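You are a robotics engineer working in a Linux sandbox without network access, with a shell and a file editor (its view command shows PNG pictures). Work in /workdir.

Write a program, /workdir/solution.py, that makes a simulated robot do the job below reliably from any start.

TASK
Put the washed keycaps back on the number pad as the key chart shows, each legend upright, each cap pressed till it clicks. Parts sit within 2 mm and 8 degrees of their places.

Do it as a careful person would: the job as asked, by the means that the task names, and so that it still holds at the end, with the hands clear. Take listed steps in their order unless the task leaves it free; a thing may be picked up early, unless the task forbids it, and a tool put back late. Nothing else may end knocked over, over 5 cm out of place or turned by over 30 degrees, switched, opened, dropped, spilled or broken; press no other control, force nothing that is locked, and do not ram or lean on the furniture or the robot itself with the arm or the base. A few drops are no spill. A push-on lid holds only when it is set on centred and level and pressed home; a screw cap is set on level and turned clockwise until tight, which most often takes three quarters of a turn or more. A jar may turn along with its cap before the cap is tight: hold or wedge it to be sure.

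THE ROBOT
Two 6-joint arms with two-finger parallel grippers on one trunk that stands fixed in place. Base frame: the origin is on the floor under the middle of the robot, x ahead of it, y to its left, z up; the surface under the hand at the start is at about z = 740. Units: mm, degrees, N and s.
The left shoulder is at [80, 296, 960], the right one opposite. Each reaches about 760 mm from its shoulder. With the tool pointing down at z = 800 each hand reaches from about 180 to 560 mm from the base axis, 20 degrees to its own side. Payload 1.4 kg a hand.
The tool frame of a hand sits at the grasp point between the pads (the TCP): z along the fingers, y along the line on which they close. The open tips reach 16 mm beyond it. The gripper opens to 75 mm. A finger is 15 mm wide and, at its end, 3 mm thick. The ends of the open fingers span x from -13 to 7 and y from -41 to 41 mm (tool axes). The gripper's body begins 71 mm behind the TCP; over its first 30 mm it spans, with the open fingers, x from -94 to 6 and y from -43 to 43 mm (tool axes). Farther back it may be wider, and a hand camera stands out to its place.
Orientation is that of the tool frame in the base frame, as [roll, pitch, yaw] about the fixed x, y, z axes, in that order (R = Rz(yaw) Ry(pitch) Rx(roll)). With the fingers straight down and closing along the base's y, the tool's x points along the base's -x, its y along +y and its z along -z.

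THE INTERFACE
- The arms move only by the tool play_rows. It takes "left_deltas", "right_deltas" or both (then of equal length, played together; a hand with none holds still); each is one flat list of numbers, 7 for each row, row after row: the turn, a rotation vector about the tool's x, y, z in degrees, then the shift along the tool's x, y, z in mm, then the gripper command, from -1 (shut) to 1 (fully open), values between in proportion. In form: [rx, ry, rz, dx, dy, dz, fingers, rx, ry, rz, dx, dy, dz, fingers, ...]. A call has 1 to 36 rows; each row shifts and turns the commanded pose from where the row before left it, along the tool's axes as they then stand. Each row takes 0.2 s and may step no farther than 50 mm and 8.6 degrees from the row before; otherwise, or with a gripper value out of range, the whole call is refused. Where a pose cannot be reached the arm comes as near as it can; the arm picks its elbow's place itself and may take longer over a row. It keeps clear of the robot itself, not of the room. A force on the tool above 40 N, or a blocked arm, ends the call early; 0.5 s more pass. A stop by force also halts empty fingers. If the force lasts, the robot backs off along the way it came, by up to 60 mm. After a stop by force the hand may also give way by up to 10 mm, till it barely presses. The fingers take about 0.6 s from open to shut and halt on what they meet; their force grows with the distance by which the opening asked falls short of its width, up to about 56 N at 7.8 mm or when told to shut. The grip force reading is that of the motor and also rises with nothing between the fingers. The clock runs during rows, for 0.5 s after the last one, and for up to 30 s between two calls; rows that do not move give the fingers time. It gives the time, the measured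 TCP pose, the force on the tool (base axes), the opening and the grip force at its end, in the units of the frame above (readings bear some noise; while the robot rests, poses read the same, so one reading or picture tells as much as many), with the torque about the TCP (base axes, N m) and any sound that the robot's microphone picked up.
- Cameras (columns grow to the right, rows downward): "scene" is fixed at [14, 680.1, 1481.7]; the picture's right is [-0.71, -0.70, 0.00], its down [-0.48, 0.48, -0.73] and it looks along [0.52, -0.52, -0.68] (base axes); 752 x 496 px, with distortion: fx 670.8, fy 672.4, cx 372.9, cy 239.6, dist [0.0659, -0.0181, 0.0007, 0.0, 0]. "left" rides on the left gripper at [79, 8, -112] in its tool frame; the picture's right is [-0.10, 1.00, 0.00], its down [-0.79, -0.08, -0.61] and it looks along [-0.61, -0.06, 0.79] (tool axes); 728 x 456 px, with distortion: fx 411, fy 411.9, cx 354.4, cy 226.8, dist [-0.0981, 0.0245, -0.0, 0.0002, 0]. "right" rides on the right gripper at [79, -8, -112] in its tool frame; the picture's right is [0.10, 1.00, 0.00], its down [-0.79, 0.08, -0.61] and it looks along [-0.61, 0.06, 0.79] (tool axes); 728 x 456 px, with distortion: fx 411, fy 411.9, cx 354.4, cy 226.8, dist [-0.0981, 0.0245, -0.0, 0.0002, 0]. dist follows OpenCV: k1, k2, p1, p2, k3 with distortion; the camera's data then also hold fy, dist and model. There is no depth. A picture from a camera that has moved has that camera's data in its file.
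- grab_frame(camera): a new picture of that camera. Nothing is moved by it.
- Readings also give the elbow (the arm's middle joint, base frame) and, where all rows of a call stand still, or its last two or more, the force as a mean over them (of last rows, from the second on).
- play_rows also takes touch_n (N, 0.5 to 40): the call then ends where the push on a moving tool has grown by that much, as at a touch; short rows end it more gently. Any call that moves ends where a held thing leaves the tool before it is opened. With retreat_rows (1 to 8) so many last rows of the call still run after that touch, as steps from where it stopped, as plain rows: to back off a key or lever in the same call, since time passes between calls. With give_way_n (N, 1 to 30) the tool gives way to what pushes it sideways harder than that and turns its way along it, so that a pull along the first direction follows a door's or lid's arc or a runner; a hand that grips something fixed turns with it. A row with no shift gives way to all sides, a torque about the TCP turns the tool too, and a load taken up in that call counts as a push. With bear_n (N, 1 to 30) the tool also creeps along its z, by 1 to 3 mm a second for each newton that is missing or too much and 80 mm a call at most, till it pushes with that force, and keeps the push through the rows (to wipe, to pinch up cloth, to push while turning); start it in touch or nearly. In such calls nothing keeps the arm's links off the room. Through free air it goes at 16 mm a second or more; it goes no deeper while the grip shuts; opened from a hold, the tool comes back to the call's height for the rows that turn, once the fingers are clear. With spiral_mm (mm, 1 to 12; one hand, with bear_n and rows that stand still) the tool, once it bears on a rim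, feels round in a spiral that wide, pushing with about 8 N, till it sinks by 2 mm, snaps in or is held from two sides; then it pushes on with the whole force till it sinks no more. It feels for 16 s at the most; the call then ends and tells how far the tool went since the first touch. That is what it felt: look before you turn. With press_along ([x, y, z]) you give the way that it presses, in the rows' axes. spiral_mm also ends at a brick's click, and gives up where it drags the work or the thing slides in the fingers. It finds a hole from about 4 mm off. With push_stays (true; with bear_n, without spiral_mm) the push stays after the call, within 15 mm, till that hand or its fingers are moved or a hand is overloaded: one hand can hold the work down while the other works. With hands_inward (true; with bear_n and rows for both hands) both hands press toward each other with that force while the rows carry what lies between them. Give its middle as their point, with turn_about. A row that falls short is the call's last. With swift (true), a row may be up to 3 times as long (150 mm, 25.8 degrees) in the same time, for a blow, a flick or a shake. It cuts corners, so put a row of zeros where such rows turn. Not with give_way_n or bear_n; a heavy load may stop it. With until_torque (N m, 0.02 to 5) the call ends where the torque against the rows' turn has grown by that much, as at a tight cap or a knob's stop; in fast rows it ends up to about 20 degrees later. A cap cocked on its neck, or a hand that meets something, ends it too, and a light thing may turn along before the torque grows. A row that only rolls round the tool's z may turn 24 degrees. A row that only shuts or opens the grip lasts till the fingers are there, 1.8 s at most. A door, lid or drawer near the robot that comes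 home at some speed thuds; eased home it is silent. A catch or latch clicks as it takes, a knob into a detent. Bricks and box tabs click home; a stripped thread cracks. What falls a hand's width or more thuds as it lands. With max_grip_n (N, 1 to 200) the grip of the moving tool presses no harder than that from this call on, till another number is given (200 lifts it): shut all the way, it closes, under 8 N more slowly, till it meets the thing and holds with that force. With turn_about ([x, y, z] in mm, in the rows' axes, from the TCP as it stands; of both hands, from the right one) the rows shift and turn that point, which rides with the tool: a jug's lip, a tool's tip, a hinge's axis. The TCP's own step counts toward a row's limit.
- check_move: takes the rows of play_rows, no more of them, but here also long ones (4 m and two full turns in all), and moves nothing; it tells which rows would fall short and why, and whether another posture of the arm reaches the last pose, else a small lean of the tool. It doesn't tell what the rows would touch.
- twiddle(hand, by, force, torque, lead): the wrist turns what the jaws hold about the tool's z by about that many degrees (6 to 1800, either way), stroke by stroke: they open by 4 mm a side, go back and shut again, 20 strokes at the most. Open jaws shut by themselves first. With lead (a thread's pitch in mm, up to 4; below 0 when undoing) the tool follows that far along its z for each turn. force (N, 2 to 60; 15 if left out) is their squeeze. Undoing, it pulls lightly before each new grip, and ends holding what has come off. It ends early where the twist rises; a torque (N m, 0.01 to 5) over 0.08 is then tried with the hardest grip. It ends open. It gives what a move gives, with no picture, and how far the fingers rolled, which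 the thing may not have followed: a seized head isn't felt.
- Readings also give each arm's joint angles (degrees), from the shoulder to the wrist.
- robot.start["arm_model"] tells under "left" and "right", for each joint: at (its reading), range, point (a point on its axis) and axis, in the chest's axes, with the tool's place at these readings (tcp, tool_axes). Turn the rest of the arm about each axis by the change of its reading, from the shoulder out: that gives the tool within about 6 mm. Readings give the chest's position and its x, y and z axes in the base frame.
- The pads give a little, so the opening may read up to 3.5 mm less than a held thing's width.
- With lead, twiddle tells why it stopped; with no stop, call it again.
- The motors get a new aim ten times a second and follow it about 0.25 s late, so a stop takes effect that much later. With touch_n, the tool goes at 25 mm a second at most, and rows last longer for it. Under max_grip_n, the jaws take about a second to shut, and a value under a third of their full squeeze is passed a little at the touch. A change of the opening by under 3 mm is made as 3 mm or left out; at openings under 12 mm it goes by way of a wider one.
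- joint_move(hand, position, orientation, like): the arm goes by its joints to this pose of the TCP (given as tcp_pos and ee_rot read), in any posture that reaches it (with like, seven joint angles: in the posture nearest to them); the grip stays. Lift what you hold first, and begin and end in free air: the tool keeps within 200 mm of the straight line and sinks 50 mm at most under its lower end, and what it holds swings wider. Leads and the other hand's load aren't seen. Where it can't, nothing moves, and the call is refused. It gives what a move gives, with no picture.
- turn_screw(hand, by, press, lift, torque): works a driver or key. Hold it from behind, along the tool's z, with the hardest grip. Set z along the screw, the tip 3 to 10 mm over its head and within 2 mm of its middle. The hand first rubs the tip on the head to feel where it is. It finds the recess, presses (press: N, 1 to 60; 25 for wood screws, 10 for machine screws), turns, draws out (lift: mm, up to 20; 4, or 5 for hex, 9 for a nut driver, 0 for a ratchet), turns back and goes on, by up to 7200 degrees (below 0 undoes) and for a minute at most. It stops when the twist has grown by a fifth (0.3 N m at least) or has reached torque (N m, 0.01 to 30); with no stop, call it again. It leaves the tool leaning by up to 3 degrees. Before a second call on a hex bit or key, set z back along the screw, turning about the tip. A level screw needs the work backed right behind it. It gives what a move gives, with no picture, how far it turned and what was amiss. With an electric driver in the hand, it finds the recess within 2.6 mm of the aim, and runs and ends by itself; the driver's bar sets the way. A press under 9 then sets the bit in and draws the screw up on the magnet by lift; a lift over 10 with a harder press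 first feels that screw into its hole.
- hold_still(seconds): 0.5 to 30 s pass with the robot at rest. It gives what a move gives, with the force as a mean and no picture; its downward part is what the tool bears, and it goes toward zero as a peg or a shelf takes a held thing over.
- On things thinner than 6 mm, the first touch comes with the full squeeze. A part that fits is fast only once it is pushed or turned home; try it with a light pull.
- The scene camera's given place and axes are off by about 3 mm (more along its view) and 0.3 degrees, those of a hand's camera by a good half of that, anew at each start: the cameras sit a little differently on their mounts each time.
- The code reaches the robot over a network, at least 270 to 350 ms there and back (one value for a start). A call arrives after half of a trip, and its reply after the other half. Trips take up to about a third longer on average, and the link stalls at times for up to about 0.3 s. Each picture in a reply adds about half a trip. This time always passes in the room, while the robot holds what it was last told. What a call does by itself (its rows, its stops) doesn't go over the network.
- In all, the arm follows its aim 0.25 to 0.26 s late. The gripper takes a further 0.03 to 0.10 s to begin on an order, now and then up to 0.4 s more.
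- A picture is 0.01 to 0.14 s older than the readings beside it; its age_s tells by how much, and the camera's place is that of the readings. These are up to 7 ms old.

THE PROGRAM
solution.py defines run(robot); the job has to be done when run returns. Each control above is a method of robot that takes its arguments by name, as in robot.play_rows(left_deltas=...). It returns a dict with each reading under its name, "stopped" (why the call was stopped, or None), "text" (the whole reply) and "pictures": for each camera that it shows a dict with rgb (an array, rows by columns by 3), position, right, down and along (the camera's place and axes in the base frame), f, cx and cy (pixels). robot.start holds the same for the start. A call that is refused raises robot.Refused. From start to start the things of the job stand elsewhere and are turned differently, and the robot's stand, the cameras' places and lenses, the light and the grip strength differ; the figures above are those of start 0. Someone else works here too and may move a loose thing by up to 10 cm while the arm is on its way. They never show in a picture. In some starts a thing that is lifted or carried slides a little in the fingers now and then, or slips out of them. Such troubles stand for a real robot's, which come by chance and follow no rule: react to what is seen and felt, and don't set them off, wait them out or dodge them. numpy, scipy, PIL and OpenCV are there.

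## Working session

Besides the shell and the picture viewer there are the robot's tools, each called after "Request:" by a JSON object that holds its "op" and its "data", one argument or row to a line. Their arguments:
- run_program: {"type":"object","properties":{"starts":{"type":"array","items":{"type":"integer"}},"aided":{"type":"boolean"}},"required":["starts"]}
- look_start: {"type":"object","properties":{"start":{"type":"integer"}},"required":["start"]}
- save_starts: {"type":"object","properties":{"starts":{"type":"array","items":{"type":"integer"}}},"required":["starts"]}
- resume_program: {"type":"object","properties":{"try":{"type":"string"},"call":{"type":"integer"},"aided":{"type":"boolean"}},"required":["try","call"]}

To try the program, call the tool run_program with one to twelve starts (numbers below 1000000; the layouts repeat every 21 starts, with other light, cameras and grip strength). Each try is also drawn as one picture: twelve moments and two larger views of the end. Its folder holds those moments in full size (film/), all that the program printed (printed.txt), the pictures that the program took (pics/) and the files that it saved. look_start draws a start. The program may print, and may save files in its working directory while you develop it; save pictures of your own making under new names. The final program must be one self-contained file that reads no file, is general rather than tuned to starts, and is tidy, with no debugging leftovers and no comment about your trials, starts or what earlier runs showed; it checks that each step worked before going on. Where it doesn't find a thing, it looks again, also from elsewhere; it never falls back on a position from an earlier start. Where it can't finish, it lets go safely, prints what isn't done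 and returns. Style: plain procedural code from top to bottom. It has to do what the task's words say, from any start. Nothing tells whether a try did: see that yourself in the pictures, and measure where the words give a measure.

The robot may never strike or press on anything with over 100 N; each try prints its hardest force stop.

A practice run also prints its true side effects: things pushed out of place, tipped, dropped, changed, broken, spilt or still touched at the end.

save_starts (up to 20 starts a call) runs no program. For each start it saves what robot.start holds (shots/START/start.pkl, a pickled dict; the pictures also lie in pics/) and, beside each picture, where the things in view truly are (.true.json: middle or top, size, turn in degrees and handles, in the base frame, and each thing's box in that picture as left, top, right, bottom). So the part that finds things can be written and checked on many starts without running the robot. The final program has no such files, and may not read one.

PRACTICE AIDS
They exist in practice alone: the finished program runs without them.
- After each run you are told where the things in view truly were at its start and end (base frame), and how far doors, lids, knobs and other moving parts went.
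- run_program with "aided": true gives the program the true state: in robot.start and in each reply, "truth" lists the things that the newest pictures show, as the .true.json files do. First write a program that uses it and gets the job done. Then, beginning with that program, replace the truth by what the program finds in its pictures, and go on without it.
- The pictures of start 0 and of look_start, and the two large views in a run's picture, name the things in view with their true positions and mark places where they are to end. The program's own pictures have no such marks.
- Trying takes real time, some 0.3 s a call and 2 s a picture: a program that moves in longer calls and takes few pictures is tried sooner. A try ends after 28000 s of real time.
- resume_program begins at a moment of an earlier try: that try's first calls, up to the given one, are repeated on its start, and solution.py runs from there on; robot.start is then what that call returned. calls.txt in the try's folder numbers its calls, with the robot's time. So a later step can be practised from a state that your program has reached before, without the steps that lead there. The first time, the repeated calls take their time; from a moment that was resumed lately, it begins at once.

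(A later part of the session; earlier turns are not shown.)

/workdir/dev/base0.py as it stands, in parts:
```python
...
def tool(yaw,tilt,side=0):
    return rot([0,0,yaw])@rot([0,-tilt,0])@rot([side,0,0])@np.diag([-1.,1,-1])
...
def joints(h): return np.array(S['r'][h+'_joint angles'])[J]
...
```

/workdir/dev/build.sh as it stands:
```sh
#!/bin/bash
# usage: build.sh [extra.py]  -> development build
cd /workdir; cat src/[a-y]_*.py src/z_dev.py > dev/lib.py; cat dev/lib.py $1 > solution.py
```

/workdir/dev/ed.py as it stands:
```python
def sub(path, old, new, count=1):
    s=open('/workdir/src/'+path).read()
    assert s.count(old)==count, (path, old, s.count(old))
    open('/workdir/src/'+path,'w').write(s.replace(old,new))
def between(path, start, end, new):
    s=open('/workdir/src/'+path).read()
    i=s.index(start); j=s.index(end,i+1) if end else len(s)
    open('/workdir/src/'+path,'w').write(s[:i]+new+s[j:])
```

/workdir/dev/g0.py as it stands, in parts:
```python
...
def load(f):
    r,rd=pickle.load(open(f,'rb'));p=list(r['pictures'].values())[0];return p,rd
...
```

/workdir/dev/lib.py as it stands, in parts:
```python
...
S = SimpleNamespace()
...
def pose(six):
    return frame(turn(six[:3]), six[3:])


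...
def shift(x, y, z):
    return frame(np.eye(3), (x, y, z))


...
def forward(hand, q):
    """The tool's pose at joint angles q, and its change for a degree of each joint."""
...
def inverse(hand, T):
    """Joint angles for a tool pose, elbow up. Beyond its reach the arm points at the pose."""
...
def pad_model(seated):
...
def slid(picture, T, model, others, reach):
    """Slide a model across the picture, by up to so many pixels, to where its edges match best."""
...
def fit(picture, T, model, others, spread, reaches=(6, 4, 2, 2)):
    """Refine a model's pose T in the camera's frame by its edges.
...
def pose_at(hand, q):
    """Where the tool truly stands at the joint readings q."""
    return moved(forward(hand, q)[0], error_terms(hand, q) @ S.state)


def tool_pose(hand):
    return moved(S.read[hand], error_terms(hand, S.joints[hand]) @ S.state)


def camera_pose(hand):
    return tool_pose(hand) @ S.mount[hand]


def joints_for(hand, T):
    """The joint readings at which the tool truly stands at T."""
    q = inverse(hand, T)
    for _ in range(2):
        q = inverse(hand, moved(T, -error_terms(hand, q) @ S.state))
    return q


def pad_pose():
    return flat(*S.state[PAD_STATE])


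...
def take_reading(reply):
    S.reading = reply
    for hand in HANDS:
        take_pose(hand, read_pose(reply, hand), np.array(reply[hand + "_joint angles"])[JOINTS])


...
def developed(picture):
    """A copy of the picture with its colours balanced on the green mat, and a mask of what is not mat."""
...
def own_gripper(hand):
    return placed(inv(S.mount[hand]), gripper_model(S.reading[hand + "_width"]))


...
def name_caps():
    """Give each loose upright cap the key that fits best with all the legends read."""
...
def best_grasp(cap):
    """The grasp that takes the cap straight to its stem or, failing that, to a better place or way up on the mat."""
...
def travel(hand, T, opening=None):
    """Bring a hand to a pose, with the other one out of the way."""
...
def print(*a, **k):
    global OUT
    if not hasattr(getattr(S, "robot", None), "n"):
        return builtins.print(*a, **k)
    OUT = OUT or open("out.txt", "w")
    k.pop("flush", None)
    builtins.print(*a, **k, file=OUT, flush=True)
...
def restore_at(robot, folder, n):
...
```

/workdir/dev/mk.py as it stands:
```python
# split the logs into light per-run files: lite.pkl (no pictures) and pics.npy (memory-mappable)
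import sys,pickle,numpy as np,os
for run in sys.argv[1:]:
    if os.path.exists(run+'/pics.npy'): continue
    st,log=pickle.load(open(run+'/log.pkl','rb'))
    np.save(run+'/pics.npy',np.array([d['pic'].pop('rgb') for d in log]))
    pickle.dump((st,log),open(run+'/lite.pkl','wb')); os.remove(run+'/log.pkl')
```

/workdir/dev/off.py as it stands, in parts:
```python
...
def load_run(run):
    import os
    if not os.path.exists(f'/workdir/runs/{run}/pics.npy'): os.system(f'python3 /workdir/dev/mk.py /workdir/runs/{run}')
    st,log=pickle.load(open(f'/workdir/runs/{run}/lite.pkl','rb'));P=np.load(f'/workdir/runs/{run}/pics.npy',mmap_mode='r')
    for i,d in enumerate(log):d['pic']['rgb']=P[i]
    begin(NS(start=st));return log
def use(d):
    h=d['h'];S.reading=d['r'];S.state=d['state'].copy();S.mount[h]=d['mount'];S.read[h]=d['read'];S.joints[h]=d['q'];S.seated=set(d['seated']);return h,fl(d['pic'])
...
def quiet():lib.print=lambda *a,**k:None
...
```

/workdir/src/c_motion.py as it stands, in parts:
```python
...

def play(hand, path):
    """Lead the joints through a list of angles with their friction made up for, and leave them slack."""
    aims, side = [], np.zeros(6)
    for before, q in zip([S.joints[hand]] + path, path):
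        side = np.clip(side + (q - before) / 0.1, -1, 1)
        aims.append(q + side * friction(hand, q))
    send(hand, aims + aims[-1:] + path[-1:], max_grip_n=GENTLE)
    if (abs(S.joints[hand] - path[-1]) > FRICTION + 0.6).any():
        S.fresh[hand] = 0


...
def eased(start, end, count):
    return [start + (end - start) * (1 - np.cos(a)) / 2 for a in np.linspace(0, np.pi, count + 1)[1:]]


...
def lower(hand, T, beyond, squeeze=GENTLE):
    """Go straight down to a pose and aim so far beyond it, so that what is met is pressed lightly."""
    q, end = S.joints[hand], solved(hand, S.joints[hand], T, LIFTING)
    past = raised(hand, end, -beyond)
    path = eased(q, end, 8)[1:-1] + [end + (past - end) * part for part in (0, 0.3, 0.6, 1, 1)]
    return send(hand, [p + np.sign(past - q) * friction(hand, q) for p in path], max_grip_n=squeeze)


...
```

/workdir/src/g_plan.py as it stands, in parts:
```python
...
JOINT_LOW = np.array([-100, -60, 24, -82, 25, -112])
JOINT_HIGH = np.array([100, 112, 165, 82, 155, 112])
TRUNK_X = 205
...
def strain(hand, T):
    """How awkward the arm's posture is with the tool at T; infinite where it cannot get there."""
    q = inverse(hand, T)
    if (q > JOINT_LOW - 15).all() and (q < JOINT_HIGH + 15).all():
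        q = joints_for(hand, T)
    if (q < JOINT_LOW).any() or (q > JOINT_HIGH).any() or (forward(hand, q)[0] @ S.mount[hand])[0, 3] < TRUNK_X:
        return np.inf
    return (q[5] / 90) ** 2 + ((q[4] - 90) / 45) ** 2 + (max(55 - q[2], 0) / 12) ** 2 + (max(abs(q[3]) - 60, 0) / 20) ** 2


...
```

```bash
cd /workdir && grep -o "stopped in row.*" runs/036_start4/out.txt; cat > dev/r4.py <<'E'
def run(robot):
    restore_at(robot, "035_start4", 145)
    name_caps()
    cap = [c for c in S.caps if c.key == "Num"][0]
    grasp = best_grasp(cap)
    T = shift(0, 0, 32) @ cap.T @ grasp.grip
    back = tool_pose("left")
    rows = []
    for rep in range(4):
        travel("left", back if rep % 2 else T, 35)
        ims = []
        for i in range(6):
            r = S.robot.grab_frame(camera="left"); p = r["pictures"]["left"]
            ims.append(cv2.resize(p["rgb"], None, fx=0.35, fy=0.35, interpolation=cv2.INTER_AREA))
            builtins.print(p["position"], p["along"], p["age_s"], r["taken"], r["text"][:200] if i == 0 else "")
        rows.append(np.hstack(ims))
        take_reading(S.robot.hold_still(seconds=0.5))
    cv2.imwrite("seq.png", np.vstack(rows)[:, :, ::-1])
    builtins.print(open("out.txt").read())
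E
bash dev/build.sh dev/r4.py
```

```text
stopped in row 20 (left hand): the arm was blocked (hand on something outside); the commanded pose is now the measured one']
stopped in row 20 (left hand): the arm was blocked; the commanded pose is now the measured one']
```

Request:
{"op": "resume_program", "data": {
  "try": "035_start4",
  "call": 145
}}

```text
start 4: the program ran to its end; ended at 369 s after 35 calls; force stops 0; side effects: none; picture: runs/038_start4/film.png
truly, at the start (base frame, mm): num lock keycap middle [687.0, 328.0, 746.0], turned 31.0 degrees; slash keycap middle [331.0, 266.0, 746.0], turned 158.0 degrees; star keycap middle [535.0, 205.0, 746.0], turned 114.0 degrees; minus keycap middle [372.0, -184.0, 746.0], turned -46.0 degrees; digit seven keycap middle [465.0, 153.0, 746.0], turned 126.0 degrees; digit eight keycap middle [421.0, 127.0, 746.0], turned 97.0 degrees; digit nine keycap middle [474.0, -54.0, 746.0], turned 41.0 degrees; plus keycap middle [318.0, -90.0, 746.0], turned 114.0 degrees; digit four keycap middle [310.0, 80.0, 746.0], turned 149.0 degrees; digit five keycap middle [475.0, -123.0, 746.0], turned 11.0 degrees; digit six keycap middle [515.0, 156.0, 746.0], turned 76.0 degrees; digit one keycap middle [346.0, 381.0, 746.0], turned -160.0 degrees; digit two keycap middle [478.0, -198.0, 746.0], turned 163.0 degrees; digit three keycap middle [523.0, -83.0, 746.0], turned -64.0 degrees; enter keycap middle [668.0, 255.0, 746.0], turned -56.0 degrees; digit zero keycap middle [575.0, -126.0, 746.0], turned 132.0 degrees
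truly, at the end (base frame, mm): num lock keycap middle [687.0, 328.0, 746.0], turned 31.0 degrees; slash keycap middle [562.0, 59.0, 770.0], turned 91.0 degrees; star keycap middle [562.0, 40.0, 770.0], turned -88.0 degrees; minus keycap middle [561.0, 21.0, 770.0], turned -91.0 degrees; digit seven keycap middle [512.0, 171.0, 746.0], turned -177.0 degrees; digit nine keycap middle [474.0, -54.0, 746.0], turned 41.0 degrees; plus keycap middle [318.0, -90.0, 746.0], turned 114.0 degrees; digit five keycap middle [475.0, -123.0, 746.0], turned 11.0 degrees; digit six keycap middle [487.0, 124.0, 746.0], turned 77.0 degrees; digit one keycap middle [346.0, 381.0, 746.0], turned -160.0 degrees; digit two keycap middle [478.0, -198.0, 746.0], turned 163.0 degrees; digit three keycap middle [523.0, -83.0, 746.0], turned -64.0 degrees; enter keycap middle [668.0, 255.0, 746.0], turned -56.0 degrees; digit zero keycap middle [575.0, -126.0, 746.0], turned 132.0 degrees; decimal point keycap middle [379.0, -97.0, 746.0], turned -151.0 degrees; digit zero switch stem middle [485.0, 69.0, 765.0], slid to -0.0 (shut 0.0, open 3.0)
truly, parts that move: digit zero switch stem slides from 0 (shut) to 3 (open) mm: -0 at the start, -0 to -0 on the way, -0 at the end; digit one switch stem slides from 0 (shut) to 3 (open) mm: -0 at the start, -0 to -0 on the way, -0 at the end; decimal point switch stem slides from 0 (shut) to 3 (open) mm: -0 at the start, -0 to -0 on the way, -0 at the end
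[582.5 256.1 800.3] [ 0.84  0.52 -0.17] 0.073  taken
[582.3 256.1 800.2] [ 0.84  0.52 -0.17] 0.089  
[581.  256.2 798.8] [ 0.83  0.52 -0.18] 0.064  
[580.7 256.  798.1] [ 0.83  0.52 -0.18] 0.093  
[580.7 256.  798.1] [ 0.83  0.52 -0.18] 0.072  
[580.7 255.9 798.1] [ 0.83  0.52 -0.18] 0.095  
[389.8 143.3 907.5] [ 0.65 -0.39 -0.65] 0.067  taken
[389.9 143.3 907.5] [ 0.65 -0.39 -0.64] 0.066  
[389.8 143.4 907.4] [ 0.65 -0.39 -0.65] 0.075  
[391.7 142.3 908.8] [ 0.66 -0.4  -0.64] 0.068  
[391.8 142.3 908.9] [ 0.66 -0.4  -0.64] 0.07  
[391.8 142.3 908.9] [ 0.66 -0.4  -0.64] 0.069  
[569.8 257.5 783.7] [ 0.81  0.53 -0.24] 0.089  taken
[571.  257.2 784.2] [ 0.81  0.53 -0.24] 0.065  
[571.  257.2 784.2] [ 0.81  0.53 -0.24] 0.091  
[571.  257.2 784.1] [ 0.81  0.53 -0.24] 0.093  
[571.  257.2 784. ] [ 0.81  0.53 -0.24] 0.072  
[571.  257.2 783.9] [ 0.81  0.53 -0.24] 0.065  
[387.3 144.5 910.8] [ 0.67 -0.4  -0.63] 0.086  taken
[387.1 144.7 910.6] [ 0.67 -0.4  -0.63] 0.078  
[387.  144.7 910.5] [ 0.67 -0.4  -0.63] 0.077  
[386.9 144.8 910.4] [ 0.67 -0.4  -0.63] 0.086  
[387.  144.8 910.4] [ 0.67 -0.4  -0.63] 0.072  
[388.4 143.9 911.6] [ 0.67 -0.4  -0.63] 0.084  
   #146 t 333 l 19 rows p [693.7, 327.6, 769.2] aim-q [ 0.09 -0.45 -1.56  1.41  0.21  0.18] F [7.0, 0.5, -1.8] w 35.8 0.0 
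      went [ -2.59   0.66 -12.16] [-0.09  0.45  1.56 -1.41 -0.21 -0.18]
   #155 t 343 l 19 rows p [476.4, 90.7, 815.1] aim-q [-0.07  0.04 -1.27 -0.16 -0.27 -0.32] F [-4.1, 2.4, -0.8] w 35.8 0.0 
      went [-6.83  3.35 -5.26] [ 0.07 -0.04  1.27  0.16  0.27  0.32]
   #164 t 354 l 20 rows p [680.2, 330.0, 748.4] aim-q [0. 0. 0. 0. 0. 0.] F [7.4, -0.5, -2.5] w 35.8 0.1 ['stops so far: 1', 'stopped in row 20 (left hand): the arm was blocked; the commanded pose is now the measured one']
      went [-16.94   2.46 -33.21] [-0.19  3.71 -1.86  3.07 -0.15 -0.1 ]
   #173 t 364 l 21 rows p [475.4, 91.5, 820.0] aim-q [0. 0. 0. 0. 0. 0.] F [-5.7, 2.7, -1.5] w 35.8 0.0 ['stops so far: 2', 'stopped in row 21 (left hand): the arm was blocked; the commanded pose is now the measured one']
      went [-7.86  4.12 -0.37] [ 0.08 -1.63  3.01 -0.9   0.39  0.41]
```

View /workdir/runs/038_start4/seq.png

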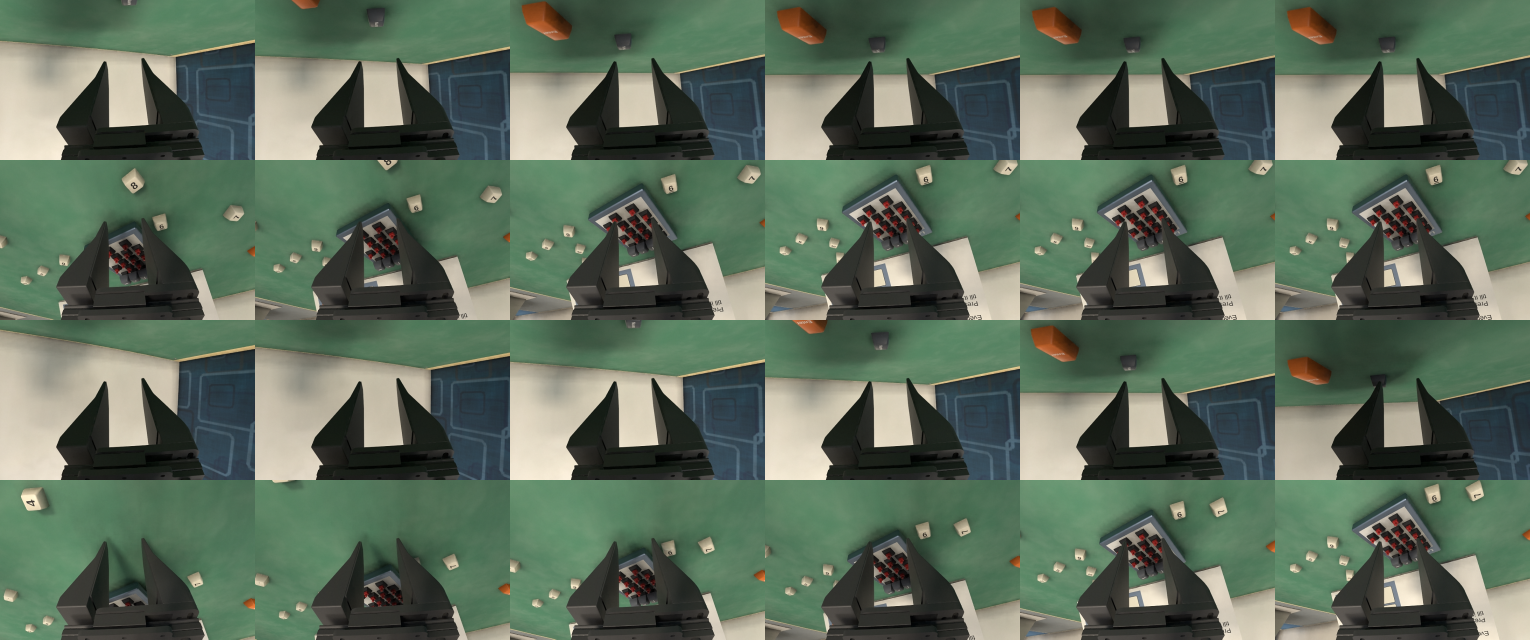

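View /workdir/runs/038_start4/film.png

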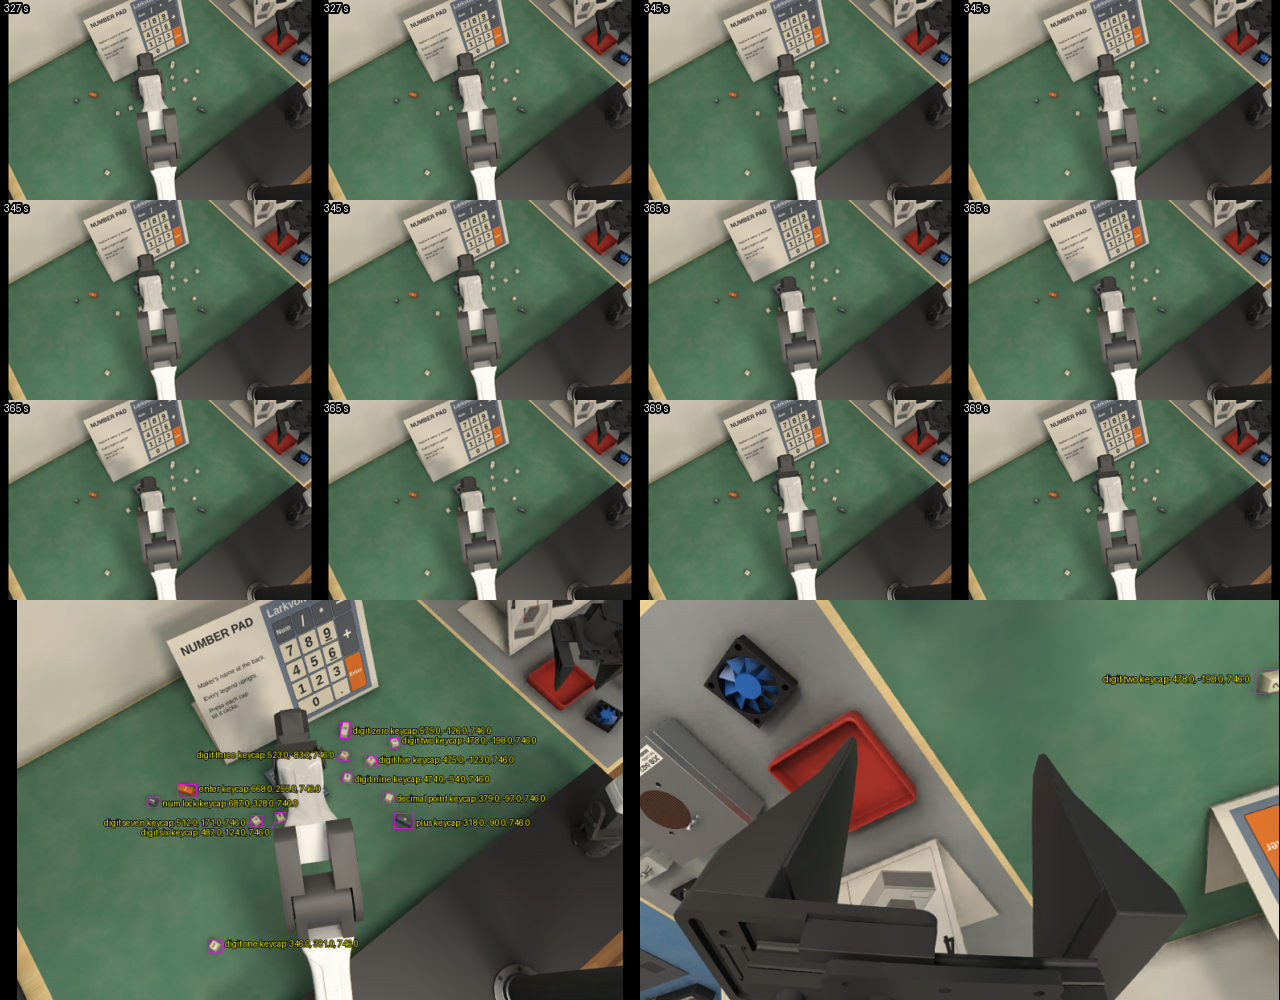

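```bash
cd /workdir && ls runs/038_start4/pics | head -8; cat > dev/x3.py <<'E'
import sys; sys.path.insert(0,'dev')
from off import *
import glob
quiet()
log=load_run('035_start4'); d=[d for d in log if d['call']==145][0]; use(d); S.pad_found=True
h='left'
files=sorted(glob.glob('runs/038_start4/pics/*_left.png'))[-24:]
model=pad_model(S.seated); S.reading=dict(S.reading,left_width=35.8)
front=[own_gripper(h)]
for n in list(range(11,5,-1))+list(range(23,17,-1)):
    f=files[n]; j=json.load(open(f[:-4]+'.json'))
    p=developed(dict(d['pic'],rgb=cv2.imread(f)[:,:,::-1]))
    if n in (11,23): C=camera_pose(h); 
    best=None
    for dp in (0,-4,-8,-12,4):
      for dz in (0,15,-15):
        C2=shift(0,0,dz)@C@pose((dp,0,0,0,0,0))
        T=slid(p,inv(C2)@pad_pose(),model,front,45)
        s=fit(p,T,model,front,(8,8,8,25,25,25),(10,8,6,4,3,2,2))
        if best is None or s.share*s.count>best.share*best.count: best=s
    C=pad_pose()@inv(best.T); tool=C@inv(S.mount[h])
    print(n,'%.2f %d'%(best.share,best.count),'tcp',tool[:3,3],'q',joints_for(h,tool))
E
python3 dev/x3.py
```

```text
178_left.json
178_left.png
180_left.json
180_left.png
181_left.json
181_left.png
182_left.json
182_left.png
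11 0.80 658 tcp [472.99  78.4  820.46] q [26.59 48.61 72.19 46.71 89.84  0.58]
10 0.80 655 tcp [472.94  78.41 820.39] q [26.59 48.6  72.23 46.69 89.84  0.58]
9 0.80 655 tcp [472.89  78.45 820.35] q [26.59 48.6  72.24 46.69 89.83  0.58]
8 0.79 570 tcp [466.58  81.84 814.73] q [26.56 48.47 73.65 46.63 89.8   0.52]
7 0.78 408 tcp [451.21  89.87 802.35] q [26.56 48.22 76.82 46.66 89.89  0.55]
6 0.84 311 tcp [435.81  98.04 789.85] q [26.52 48.01 80.16 46.29 89.89  0.46]
23 0.79 642 tcp [471.51  80.14 825.13] q [26.5  46.9  74.31 45.45 89.92  0.72]
22 0.78 483 tcp [459.41  86.54 814.42] q [26.48 46.71 76.91 45.39 89.94  0.68]
21 0.85 356 tcp [442.65  95.25 801.72] q [26.5  46.43 80.22 45.52 90.09  0.68]
20 0.84 281 tcp [427.49 103.36 788.85] q [26.43 46.28 83.61 44.9  90.01  0.58]
19 0.78 166 tcp [411.51 112.12 778.53] q [26.32 46.24 86.37 45.2  89.87  0.29]
18 0.58 67 tcp [389.41 111.85 768.11] q [29.36 43.14 94.96 39.08 95.31  6.25]
```

```bash
cd /workdir && cat > dev/x4.py <<'E'
import sys; sys.path.insert(0,'dev')
from off import *
quiet()
log=load_run('035_start4'); d=[d for d in log if d['call']==179][0]; use(d)
h='left'
for q in ([26.6,48.6,72.2,46.7,89.8,0.5],[10,65,50,42,100,15],[2.4,75,36,36.6,116.1,27.9],[2.4,80,28.2,36.6,116.1,27.9],[2.3,83.9,21.2,41.3,116,28.1]):
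    q=np.array(q,float); print(q,inverse(h,pose_at(h,q))-q)
for run,calls in (('035_start15',(163,192,195,291,439)),('035_start13',(331,356)),('035_start9',(283,302,319,337,350))):
    log=load_run(run)
    for i,d in enumerate(log):
        if d['call'] in calls:
            h,_=use(d); b=[e for e in log[:i] if e['h']==h][-1]
            print(run,d['call'],h,'from',b['q'],inverse(h,pose_at(h,b['q']))-b['q'],'to',d['q'],inverse(h,pose_at(h,d['q']))-d['q'])
E
python3 dev/x4.py
```

```text
[26.6 48.6 72.2 46.7 89.8  0.5] [  1.82  -5.96  10.33 -10.53   0.99   0.44]
[ 10.  65.  50.  42. 100.  15.] [  0.66  -8.65  16.81 -14.24   0.72  -0.7 ]
[  2.4  75.   36.   36.6 116.1  27.9] [  0.22 -11.3   22.95 -17.75   0.54  -1.1 ]
[  2.4  80.   28.2  36.6 116.1  27.9] [  0.22 -13.56  27.76 -20.31   0.55  -1.11]
[  2.3  83.9  21.2  41.3 116.   28.1] [  0.21 -16.21  33.23 -23.13   0.54  -1.11]
035_start15 163 right from [ 27.09  41.86 102.03   6.75  63.24 -39.29] [-0.52  2.32 -3.69  5.12  1.16 -0.92] to [ 43.04  77.02  19.74  50.29 111.07  38.81] [-0.79  3.72 -5.98  5.75  1.01 -1.17]
035_start15 192 left from [  2.99  85.61  36.29   0.8   96.57 -89.36] [ -0.67  -5.81  12.81 -10.93  -2.6    1.43] to [-1.18 76.01 22.08 54.74 92.87 -1.23] [ -1.14 -11.84  23.6  -15.71  -2.9    1.07]
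035_start15 195 left from [-1.18 76.01 22.08 54.74 92.87 -1.23] [ -1.11 -11.7   22.54 -14.89  -2.78   1.01] to [-1.6  69.14 33.28 47.72 92.8  -1.04] [ -1.12  -8.29  15.5  -11.26  -2.8    1.  ]
035_start15 291 left from [ 22.77  57.95  64.48  34.64 101.44  18.18] [-0.49 -4.21  7.86 -7.52 -2.58  1.61] to [23.99 66.21 36.58 72.43 92.66 -1.71] [ -0.41  -7.79  14.69 -10.83  -2.66   1.7 ]
035_start15 439 left from [ 26.62  51.35  76.59  30.74 102.63  21.59] [-0.28 -3.54  6.4  -6.72 -2.48  1.88] to [24.   67.09 34.26 73.57 92.43 -1.89] [ -0.37  -8.55  16.26 -11.65  -2.61   1.82]
035_start13 331 left from [25.69 55.05 68.83 32.01 98.31 19.8 ] [ 0.17 -0.23  0.87 -0.64  0.83  2.65] to [28.36 69.21 29.11 72.79 89.38 -2.71] [ 0.17 -0.65  1.74 -1.07  0.85  2.64]
035_start13 356 left from [ 31.34  54.87  69.41  31.63 102.59  24.6 ] [ 0.3  -0.2   0.86 -0.55  0.93  2.87] to [28.22 70.26 27.77 73.6  89.07 -2.95] [ 0.27 -1.25  3.07 -1.72  0.91  2.84]
035_start9 283 left from [29.13 68.28 31.88 71.04 91.09 -0.07] [-0.64  0.54 -0.46  0.87 -1.16  0.07] to [46.48 71.16 40.35 32.87 87.22 -5.53] [-0.61 -0.21  1.28 -0.08 -1.32  0.15]
035_start9 302 left from [ 28.3   48.22  84.46  15.08 105.72  22.83] [-0.72  0.62 -0.37  0.59 -1.41  0.02] to [29.11 68.01 31.4  70.79 91.19 -0.08] [-0.66  0.7  -0.74  1.01 -1.19  0.02]
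035_start9 319 left from [-11.27  75.46  25.8   78.66  63.2  -90.37] [-0.34  3.44 -6.27  3.92 -1.12  0.32] to [-11.26  78.7   25.18  76.51  64.01 -90.66] [-0.34  3.56 -6.54  4.07 -1.11  0.32]
035_start9 337 left from [-10.5   75.51  29.74  73.69  66.21 -89.38] [-0.34  2.3  -3.96  2.74 -1.11  0.33] to [-10.54  77.07  28.74  73.35  66.02 -88.13] [-0.34  2.44 -4.26  2.9  -1.11  0.33]
035_start9 350 left from [-10.54  77.07  28.74  73.35  66.02 -88.13] [-0.34  2.47 -4.31  2.93 -1.11  0.33] to [-10.46  76.85  27.67  74.27  66.23 -87.63] [-0.34  2.69 -4.76  3.15 -1.11  0.33]
```

```bash
cd /workdir && cat > dev/p1.py <<'E'
import sys; sys.path.insert(0,'dev')
from ed import *
sub('src/c_motion.py','''def play(hand, path):
    """Lead the joints through a list of angles with their friction made up for, and leave them slack."""
    aims, side = [], np.zeros(6)
''','''def paced(hand, path):
    """Add steps to a path where the true angles part quickly from their readings; there the tool would swing out."""
    stops = [S.joints[hand]] + path
    changes = abs(np.diff([inverse(hand, pose_at(hand, q)) - q for q in stops], axis=0)).max(1)
    return [q for start, end, change in zip(stops, path, changes) for q in np.linspace(start, end, int(change / 0.9) + 2)[1:]]


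def play(hand, path):
    """Lead the joints through a list of angles with their friction made up for, and leave them slack."""
    path, aims, side = paced(hand, path), [], np.zeros(6)
''')
sub('src/c_motion.py','''    path = eased(q, end, 8)[1:-1] + [end + (past - end) * part for part in (0, 0.3, 0.6, 1, 1)]''',
'''    path = paced(hand, eased(q, end, 8)[1:]) + [end + (past - end) * part for part in (0.3, 0.6, 1, 1)]''')
sub('src/g_plan.py','''    q = inverse(hand, T)
    if (q > JOINT_LOW - 15).all() and (q < JOINT_HIGH + 15).all():
        q = joints_for(hand, T)
    if (q < JOINT_LOW).any() or (q > JOINT_HIGH).any() or (forward(hand, q)[0] @ S.mount[hand])[0, 3] < TRUNK_X:
        return np.inf
    return (q[5] / 90) ** 2 + ((q[4] - 90) / 45) ** 2 + (max(55 - q[2], 0) / 12) ** 2 + (max(abs(q[3]) - 60, 0) / 20) ** 2
''','''    true = inverse(hand, T)
    if (true < JOINT_LOW - 15).any() or (true > JOINT_HIGH + 15).any() or true[2] < JOINT_LOW[2]:
        return np.inf
    q = joints_for(hand, T)
    if (q < JOINT_LOW).any() or (q > JOINT_HIGH).any() or (forward(hand, q)[0] @ S.mount[hand])[0, 3] < TRUNK_X:
        return np.inf
    stretch = max(55 - min(q[2], true[2]), 0)
    return np.square([q[5] / 90, (q[4] - 90) / 45, stretch / 12, max(abs(q[3]) - 60, 0) / 20]).sum()
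''')
E
python3 dev/p1.py; bash dev/build.sh dev/r4.py
cat > dev/x5.py <<'E'
import re,glob,numpy as np,collections
D=collections.defaultdict(list)
for f in glob.glob('runs/03[35]_start*/out.txt'):
    for l in open(f):
        m=re.match(r'\s+SEATED (\S+) True clicked \w+ \(([\d.]+), array\(\[(.*?)\]\)\) \[\(\[.*?\], (-?[\d.]+)',l)
        if m: D[m[1],round(float(m[4])/90)*90].append([float(m[2])]+[float(x) for x in m[3].split(',')])
for k in sorted(D): print(k,len(D[k]),np.mean(D[k],0).round(2),np.std(D[k],0).round(2))
E
python3 dev/x5.py
```

```text
('*', -90) 24 [ 0.97  0.3  -0.22] [0.01 0.1  0.17]
('+', -90) 20 [0.96 0.22 0.01] [0.01 0.11 0.17]
('+', 90) 4 [ 0.97 -0.81  0.  ] [0.   0.11 0.25]
('-', -90) 24 [0.96 0.25 0.1 ] [0.02 0.1  0.16]
('/', -90) 6 [0.98 0.25 0.  ] [0.01 0.   0.  ]
('/', 90) 17 [ 0.98  0.21 -0.1 ] [0.01 0.21 0.12]
('0', -90) 14 [0.95 0.23 0.45] [0.02 0.06 0.14]
('0', 90) 10 [0.95 0.15 0.05] [0.01 0.12 0.22]
('1', -90) 23 [0.93 0.17 0.04] [0.01 0.12 0.12]
('2', -90) 24 [ 0.95  0.32 -0.05] [0.01 0.11 0.19]
('3', -90) 24 [0.95 0.28 0.07] [0.01 0.08 0.23]
('4', -90) 24 [0.92 0.32 0.09] [0.01 0.11 0.14]
('5', -90) 24 [0.93 0.21 0.24] [0.01 0.09 0.22]
('6', -90) 23 [0.89 0.32 0.01] [0.02 0.11 0.19]
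('7', -90) 24 [0.95 0.28 0.22] [0.01 0.15 0.15]
('8', -90) 24 [ 0.92  0.31 -0.03] [0.02 0.11 0.08]
('9', -90) 23 [ 0.89  0.25 -0.05] [0.02 0.16 0.16]
('Enter', -90) 23 [0.92 0.24 0.01] [0.02 0.05 0.14]
('Num', -90) 24 [ 0.91  0.28 -0.06] [0.04 0.15 0.3 ]Traceback (most recent call last):
  File "/workdir/dev/p1.py", line 3, in <module>
    sub('src/c_motion.py','''def play(hand, path):
    ~~~^^^^^^^^^^^^^^^^^^^^^^^^^^^^^^^^^^^^^^^^^^^
        """Lead the joints through a list of angles with their friction made up for, and leave them slack."""
        ^^^^^^^^^^^^^^^^^^^^^^^^^^^^^^^^^^^^^^^^^^^^^^^^^^^^^^^^^^^^^^^^^^^^^^^^^^^^^^^^^^^^^^^^^^^^^^^^^^^^^
    ...<10 lines>...
        path, aims, side = paced(hand, path), [], np.zeros(6)
        ^^^^^^^^^^^^^^^^^^^^^^^^^^^^^^^^^^^^^^^^^^^^^^^^^^^^^
    ''')
    ^^^^
  File "/workdir/dev/ed.py", line 2, in sub
    s=open('/workdir/src/'+path).read()
      ~~~~^^^^^^^^^^^^^^^^^^^^^^
FileNotFoundError: [Errno 2] No such file or directory: '/workdir/src/src/c_motion.py'
```

Request:
{"op": "resume_program", "data": {
  "try": "035_start4",
  "call": 145
}}

```text
start 4: the program ran to its end; ended at 367 s after 33 calls; force stops 0; side effects: none; picture: runs/039_start4/film.png
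truly, at the start (base frame, mm): num lock keycap middle [687.0, 328.0, 746.0], turned 31.0 degrees; slash keycap middle [331.0, 266.0, 746.0], turned 158.0 degrees; star keycap middle [535.0, 205.0, 746.0], turned 114.0 degrees; minus keycap middle [372.0, -184.0, 746.0], turned -46.0 degrees; digit seven keycap middle [465.0, 153.0, 746.0], turned 126.0 degrees; digit eight keycap middle [421.0, 127.0, 746.0], turned 97.0 degrees; digit nine keycap middle [474.0, -54.0, 746.0], turned 41.0 degrees; plus keycap middle [318.0, -90.0, 746.0], turned 114.0 degrees; digit four keycap middle [310.0, 80.0, 746.0], turned 149.0 degrees; digit five keycap middle [475.0, -123.0, 746.0], turned 11.0 degrees; digit six keycap middle [515.0, 156.0, 746.0], turned 76.0 degrees; digit one keycap middle [346.0, 381.0, 746.0], turned -160.0 degrees; digit two keycap middle [478.0, -198.0, 746.0], turned 163.0 degrees; digit three keycap middle [523.0, -83.0, 746.0], turned -64.0 degrees; enter keycap middle [668.0, 255.0, 746.0], turned -56.0 degrees; digit zero keycap middle [575.0, -126.0, 746.0], turned 132.0 degrees
truly, at the end (base frame, mm): num lock keycap middle [687.0, 328.0, 746.0], turned 31.0 degrees; slash keycap middle [562.0, 59.0, 770.0], turned 91.0 degrees; star keycap middle [562.0, 40.0, 770.0], turned -88.0 degrees; minus keycap middle [561.0, 21.0, 770.0], turned -91.0 degrees; digit seven keycap middle [525.0, 205.0, 746.0], turned 143.0 degrees; digit eight keycap middle [379.0, 80.0, 746.0], turned 144.0 degrees; digit nine keycap middle [474.0, -54.0, 746.0], turned 41.0 degrees; plus keycap middle [318.0, -90.0, 746.0], turned 114.0 degrees; digit five keycap middle [475.0, -123.0, 746.0], turned 11.0 degrees; digit six keycap middle [393.0, 93.0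, 748.0], turned -130.0 degrees; digit one keycap middle [346.0, 381.0, 746.0], turned -160.0 degrees; digit two keycap middle [478.0, -198.0, 746.0], turned 163.0 degrees; digit three keycap middle [523.0, -83.0, 746.0], turned -64.0 degrees; enter keycap middle [668.0, 255.0, 746.0], turned -56.0 degrees; digit zero keycap middle [575.0, -126.0, 746.0], turned 132.0 degrees; decimal point keycap middle [379.0, -97.0, 746.0], turned -151.0 degrees
truly, parts that move: digit zero switch stem slides from 0 (shut) to 3 (open) mm: -0 at the start, -0 to -0 on the way, -0 at the end; digit one switch stem slides from 0 (shut) to 3 (open) mm: -0 at the start, -0 to -0 on the way, -0 at the end
[583.3 256.8 802.5] [ 0.84  0.52 -0.17] 0.089  taken
[583.1 256.7 802.2] [ 0.84  0.52 -0.17] 0.072  
[581.4 256.8 800.4] [ 0.83  0.52 -0.18] 0.081  
[581.4 256.7 800.4] [ 0.83  0.52 -0.18] 0.063  
[581.4 256.7 800.4] [ 0.83  0.52 -0.18] 0.085  
[581.3 256.7 800.4] [ 0.83  0.52 -0.18] 0.094  
[390.5 142.2 906. ] [ 0.65 -0.39 -0.65] 0.082  taken
[390.3 142.1 905.9] [ 0.65 -0.39 -0.65] 0.091  
[391.8 141.5 907. ] [ 0.66 -0.4  -0.64] 0.083  
[391.8 141.4 907. ] [ 0.66 -0.4  -0.64] 0.075  
[391.9 141.4 907.1] [ 0.66 -0.4  -0.64] 0.078  
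[391.9 141.4 907.1] [ 0.66 -0.4  -0.64] 0.08  
[581.9 256.8 800.5] [ 0.83  0.53 -0.18] 0.063  taken
[582.1 256.8 800.4] [ 0.83  0.53 -0.18] 0.086  
[582.2 256.8 800.3] [ 0.83  0.53 -0.18] 0.085  
[584.8 256.6 804.3] [ 0.83  0.53 -0.17] 0.077  
[581.1 256.8 798.5] [ 0.83  0.53 -0.19] 0.09  
[581.3 257.  798.6] [ 0.83  0.53 -0.19] 0.069  
[390.  144.8 916.7] [ 0.67 -0.4  -0.63] 0.083  taken
[389.9 144.9 916.6] [ 0.67 -0.4  -0.63] 0.065  
[389.9 144.9 916.6] [ 0.67 -0.4  -0.63] 0.078  
[389.8 144.9 916.5] [ 0.67 -0.4  -0.63] 0.067  
[389.8 144.9 916.5] [ 0.67 -0.4  -0.63] 0.066  
[389.7 145.  916.4] [ 0.67 -0.4  -0.63] 0.088  
   #146 t 333 l 19 rows p [697.0, 328.1, 774.4] aim-q [ 0.16 -0.59 -0.41  1.16  0.27  0.23] F [11.3, 0.5, -2.9] w 34.9 0.0 
      went [ 0.71  1.16 -6.96] [-0.16  0.59  0.41 -1.16 -0.27 -0.23]
   #154 t 342 l 19 rows p [476.7, 89.8, 813.3] aim-q [-0.12 -0.36 -0.96 -0.17 -0.18 -0.36] F [-3.7, 1.6, -2.4] w 34.9 0.0 
      went [-6.52  2.45 -7.06] [0.12 0.36 0.96 0.17 0.18 0.36]
   #162 t 352 l 20 rows p [689.2, 329.8, 761.1] aim-q [ 0.2  -2.9   2.25 -1.89  0.14  0.1 ] F [9.9, 0.3, -2.9] w 34.9 0.0 
      went [ -7.94   2.26 -20.51] [-0.2   2.9  -2.25  1.89 -0.14 -0.1 ]
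   #171 t 362 l 20 rows p [477.2, 92.3, 825.7] aim-q [0. 0. 0. 0. 0. 0.] F [-3.5, 1.9, -1.5] w 34.9 0.0 ['stops so far: 1', 'stopped in row 20 (left hand): the arm was blocked (hand on something outside); the commanded pose is now the measured one']
      went [-6.06  4.92  5.33] [-0.21 -1.85  2.06  0.17  0.07  0.32]
```

```bash
cd /workdir && sed -i "s#'src/#'#" dev/p1.py && python3 dev/p1.py && bash dev/build.sh dev/r4.py && grep -c paced solution.py
```

```text
3
```

Request:
{"op": "resume_program", "data": {
  "try": "035_start4",
  "call": 145
}}

```text
start 4: the program ran to its end; ended at 373 s after 32 calls; force stops 0; side effects: none; picture: runs/040_start4/film.png
truly, at the start (base frame, mm): num lock keycap middle [687.0, 328.0, 746.0], turned 31.0 degrees; slash keycap middle [331.0, 266.0, 746.0], turned 158.0 degrees; star keycap middle [535.0, 205.0, 746.0], turned 114.0 degrees; minus keycap middle [372.0, -184.0, 746.0], turned -46.0 degrees; digit seven keycap middle [465.0, 153.0, 746.0], turned 126.0 degrees; digit eight keycap middle [421.0, 127.0, 746.0], turned 97.0 degrees; digit nine keycap middle [474.0, -54.0, 746.0], turned 41.0 degrees; plus keycap middle [318.0, -90.0, 746.0], turned 114.0 degrees; digit four keycap middle [310.0, 80.0, 746.0], turned 149.0 degrees; digit five keycap middle [475.0, -123.0, 746.0], turned 11.0 degrees; digit six keycap middle [515.0, 156.0, 746.0], turned 76.0 degrees; digit one keycap middle [346.0, 381.0, 746.0], turned -160.0 degrees; digit two keycap middle [478.0, -198.0, 746.0], turned 163.0 degrees; digit three keycap middle [523.0, -83.0, 746.0], turned -64.0 degrees; enter keycap middle [668.0, 255.0, 746.0], turned -56.0 degrees; digit zero keycap middle [575.0, -126.0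, 746.0], turned 132.0 degrees
truly, at the end (base frame, mm): num lock keycap middle [687.0, 328.0, 746.0], turned 31.0 degrees; slash keycap middle [562.0, 59.0, 770.0], turned 91.0 degrees; star keycap middle [562.0, 40.0, 770.0], turned -88.0 degrees; minus keycap middle [561.0, 21.0, 770.0], turned -91.0 degrees; digit seven keycap middle [528.0, 215.0, 746.0], turned 140.0 degrees; digit nine keycap middle [474.0, -54.0, 746.0], turned 41.0 degrees; plus keycap middle [318.0, -90.0, 746.0], turned 114.0 degrees; digit five keycap middle [475.0, -123.0, 746.0], turned 11.0 degrees; digit six keycap middle [514.0, 156.0, 746.0], turned 73.0 degrees; digit one keycap middle [346.0, 381.0, 746.0], turned -160.0 degrees; digit two keycap middle [478.0, -198.0, 746.0], turned 163.0 degrees; digit three keycap middle [523.0, -83.0, 746.0], turned -64.0 degrees; enter keycap middle [668.0, 255.0, 746.0], turned -56.0 degrees; digit zero keycap middle [575.0, -126.0, 746.0], turned 132.0 degrees; decimal point keycap middle [379.0, -97.0, 746.0], turned -151.0 degrees; digit zero switch stem middle [485.0, 69.0, 765.0], slid to -0.0 (shut 0.0, open 3.0)
truly, parts that move: digit zero switch stem slides from 0 (shut) to 3 (open) mm: -0 at the start, -0 to -0 on the way, -0 at the end; num lock switch stem slides from 0 (shut) to 3 (open) mm: -0 at the start, -0 to -0 on the way, -0 at the end
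[583.1 256.3 806.8] [ 0.84  0.52 -0.17] 0.069  taken
[583.1 256.3 806.8] [ 0.84  0.52 -0.17] 0.091  
[583.  256.3 806.8] [ 0.84  0.52 -0.17] 0.084  
[583.  256.3 806.7] [ 0.84  0.52 -0.17] 0.093  
[583.  256.3 806.7] [ 0.84  0.52 -0.17] 0.085  
[583.  256.2 806.7] [ 0.84  0.52 -0.17] 0.071  
[393.7 142.6 907.9] [ 0.66 -0.4  -0.63] 0.074  taken
[393.8 142.6 907.9] [ 0.66 -0.4  -0.63] 0.074  
[393.8 142.6 907.9] [ 0.66 -0.4  -0.63] 0.092  
[393.8 142.6 907.9] [ 0.66 -0.4  -0.63] 0.088  
[393.8 142.6 908. ] [ 0.66 -0.4  -0.63] 0.077  
[393.9 142.6 908. ] [ 0.66 -0.4  -0.63] 0.08  
[583.2 256.9 798.8] [ 0.83  0.53 -0.18] 0.069  taken
[581.6 257.  797.3] [ 0.83  0.53 -0.18] 0.095  
[581.5 257.  797.1] [ 0.83  0.53 -0.19] 0.067  
[581.5 257.  797.2] [ 0.83  0.53 -0.19] 0.069  
[581.5 257.  797.2] [ 0.83  0.53 -0.19] 0.069  
[581.5 257.  797.2] [ 0.83  0.53 -0.19] 0.088  
[392.3 142.8 907.2] [ 0.65 -0.39 -0.65] 0.074  taken
[392.3 142.7 907.2] [ 0.65 -0.39 -0.65] 0.066  
[392.3 142.7 907.3] [ 0.65 -0.39 -0.65] 0.068  
[392.4 142.7 907.3] [ 0.65 -0.4  -0.65] 0.091  
[392.4 142.7 907.3] [ 0.65 -0.4  -0.65] 0.067  
[392.5 142.7 907.4] [ 0.65 -0.4  -0.65] 0.086  
   #146 t 335 l 29 rows p [696.2, 327.3, 777.8] aim-q [ 0.11 -0.22 -0.3   0.48  0.36  0.27] F [7.0, 0.5, -1.3] w 35.8 0.0 
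      went [-0.09  0.36 -3.56] [-0.11  0.22  0.3  -0.48 -0.36 -0.27]
   #154 t 346 l 29 rows p [480.4, 89.1, 816.4] aim-q [ 0.07 -0.09 -0.76  0.25  0.08 -0.08] F [-2.9, 1.5, -0.9] w 35.8 0.1 
      went [-2.82  1.75 -3.96] [-0.07  0.09  0.76 -0.25 -0.08  0.08]
   #162 t 358 l 32 rows p [694.2, 329.0, 766.3] aim-q [ 0.17 -1.7   0.43  0.27  0.25  0.27] F [8.3, 0.5, -3.1] w 35.8 0.1 
      went [ -2.94   1.46 -15.31] [-0.17  1.7  -0.43 -0.27 -0.25 -0.27]
   #170 t 369 l 32 rows p [475.2, 91.7, 812.3] aim-q [ 0.04 -0.72 -0.53 -1.04 -0.04 -0.2 ] F [-4.1, 1.8, -1.2] w 35.8 0.0 
      went [-8.06  4.32 -8.07] [-0.04  0.72  0.53  1.04  0.04  0.2 ]
```

View /workdir/runs/040_start4/seq.png

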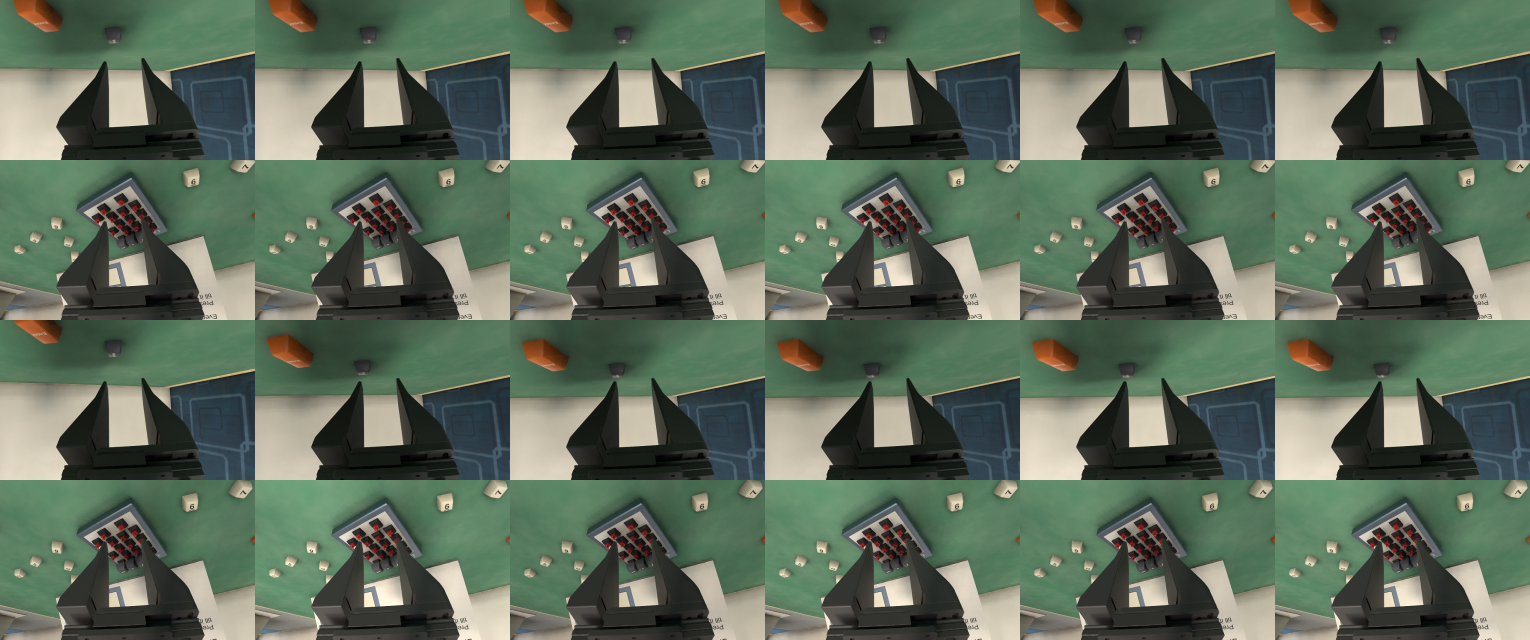

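```bash
cd /workdir && sed -i '/hold_still/d; s/range(4)/range(6)/; s/range(6):\n            r/X/' dev/r4.py && python3 - <<'E'
s=open('/workdir/dev/r4.py').read()
s=s.replace("for i in range(6):","for i in range(2):").replace('            builtins.print(p["position"], p["along"], p["age_s"], r["taken"], r["text"][:200] if i == 0 else "")\n','').replace("np.vstack(rows)","np.vstack([np.hstack(rows[i:i+3]) for i in (0,3)])")
open('/workdir/dev/r4.py','w').write(s)
E
bash dev/build.sh dev/r4.py
```

```text
(no output)
```

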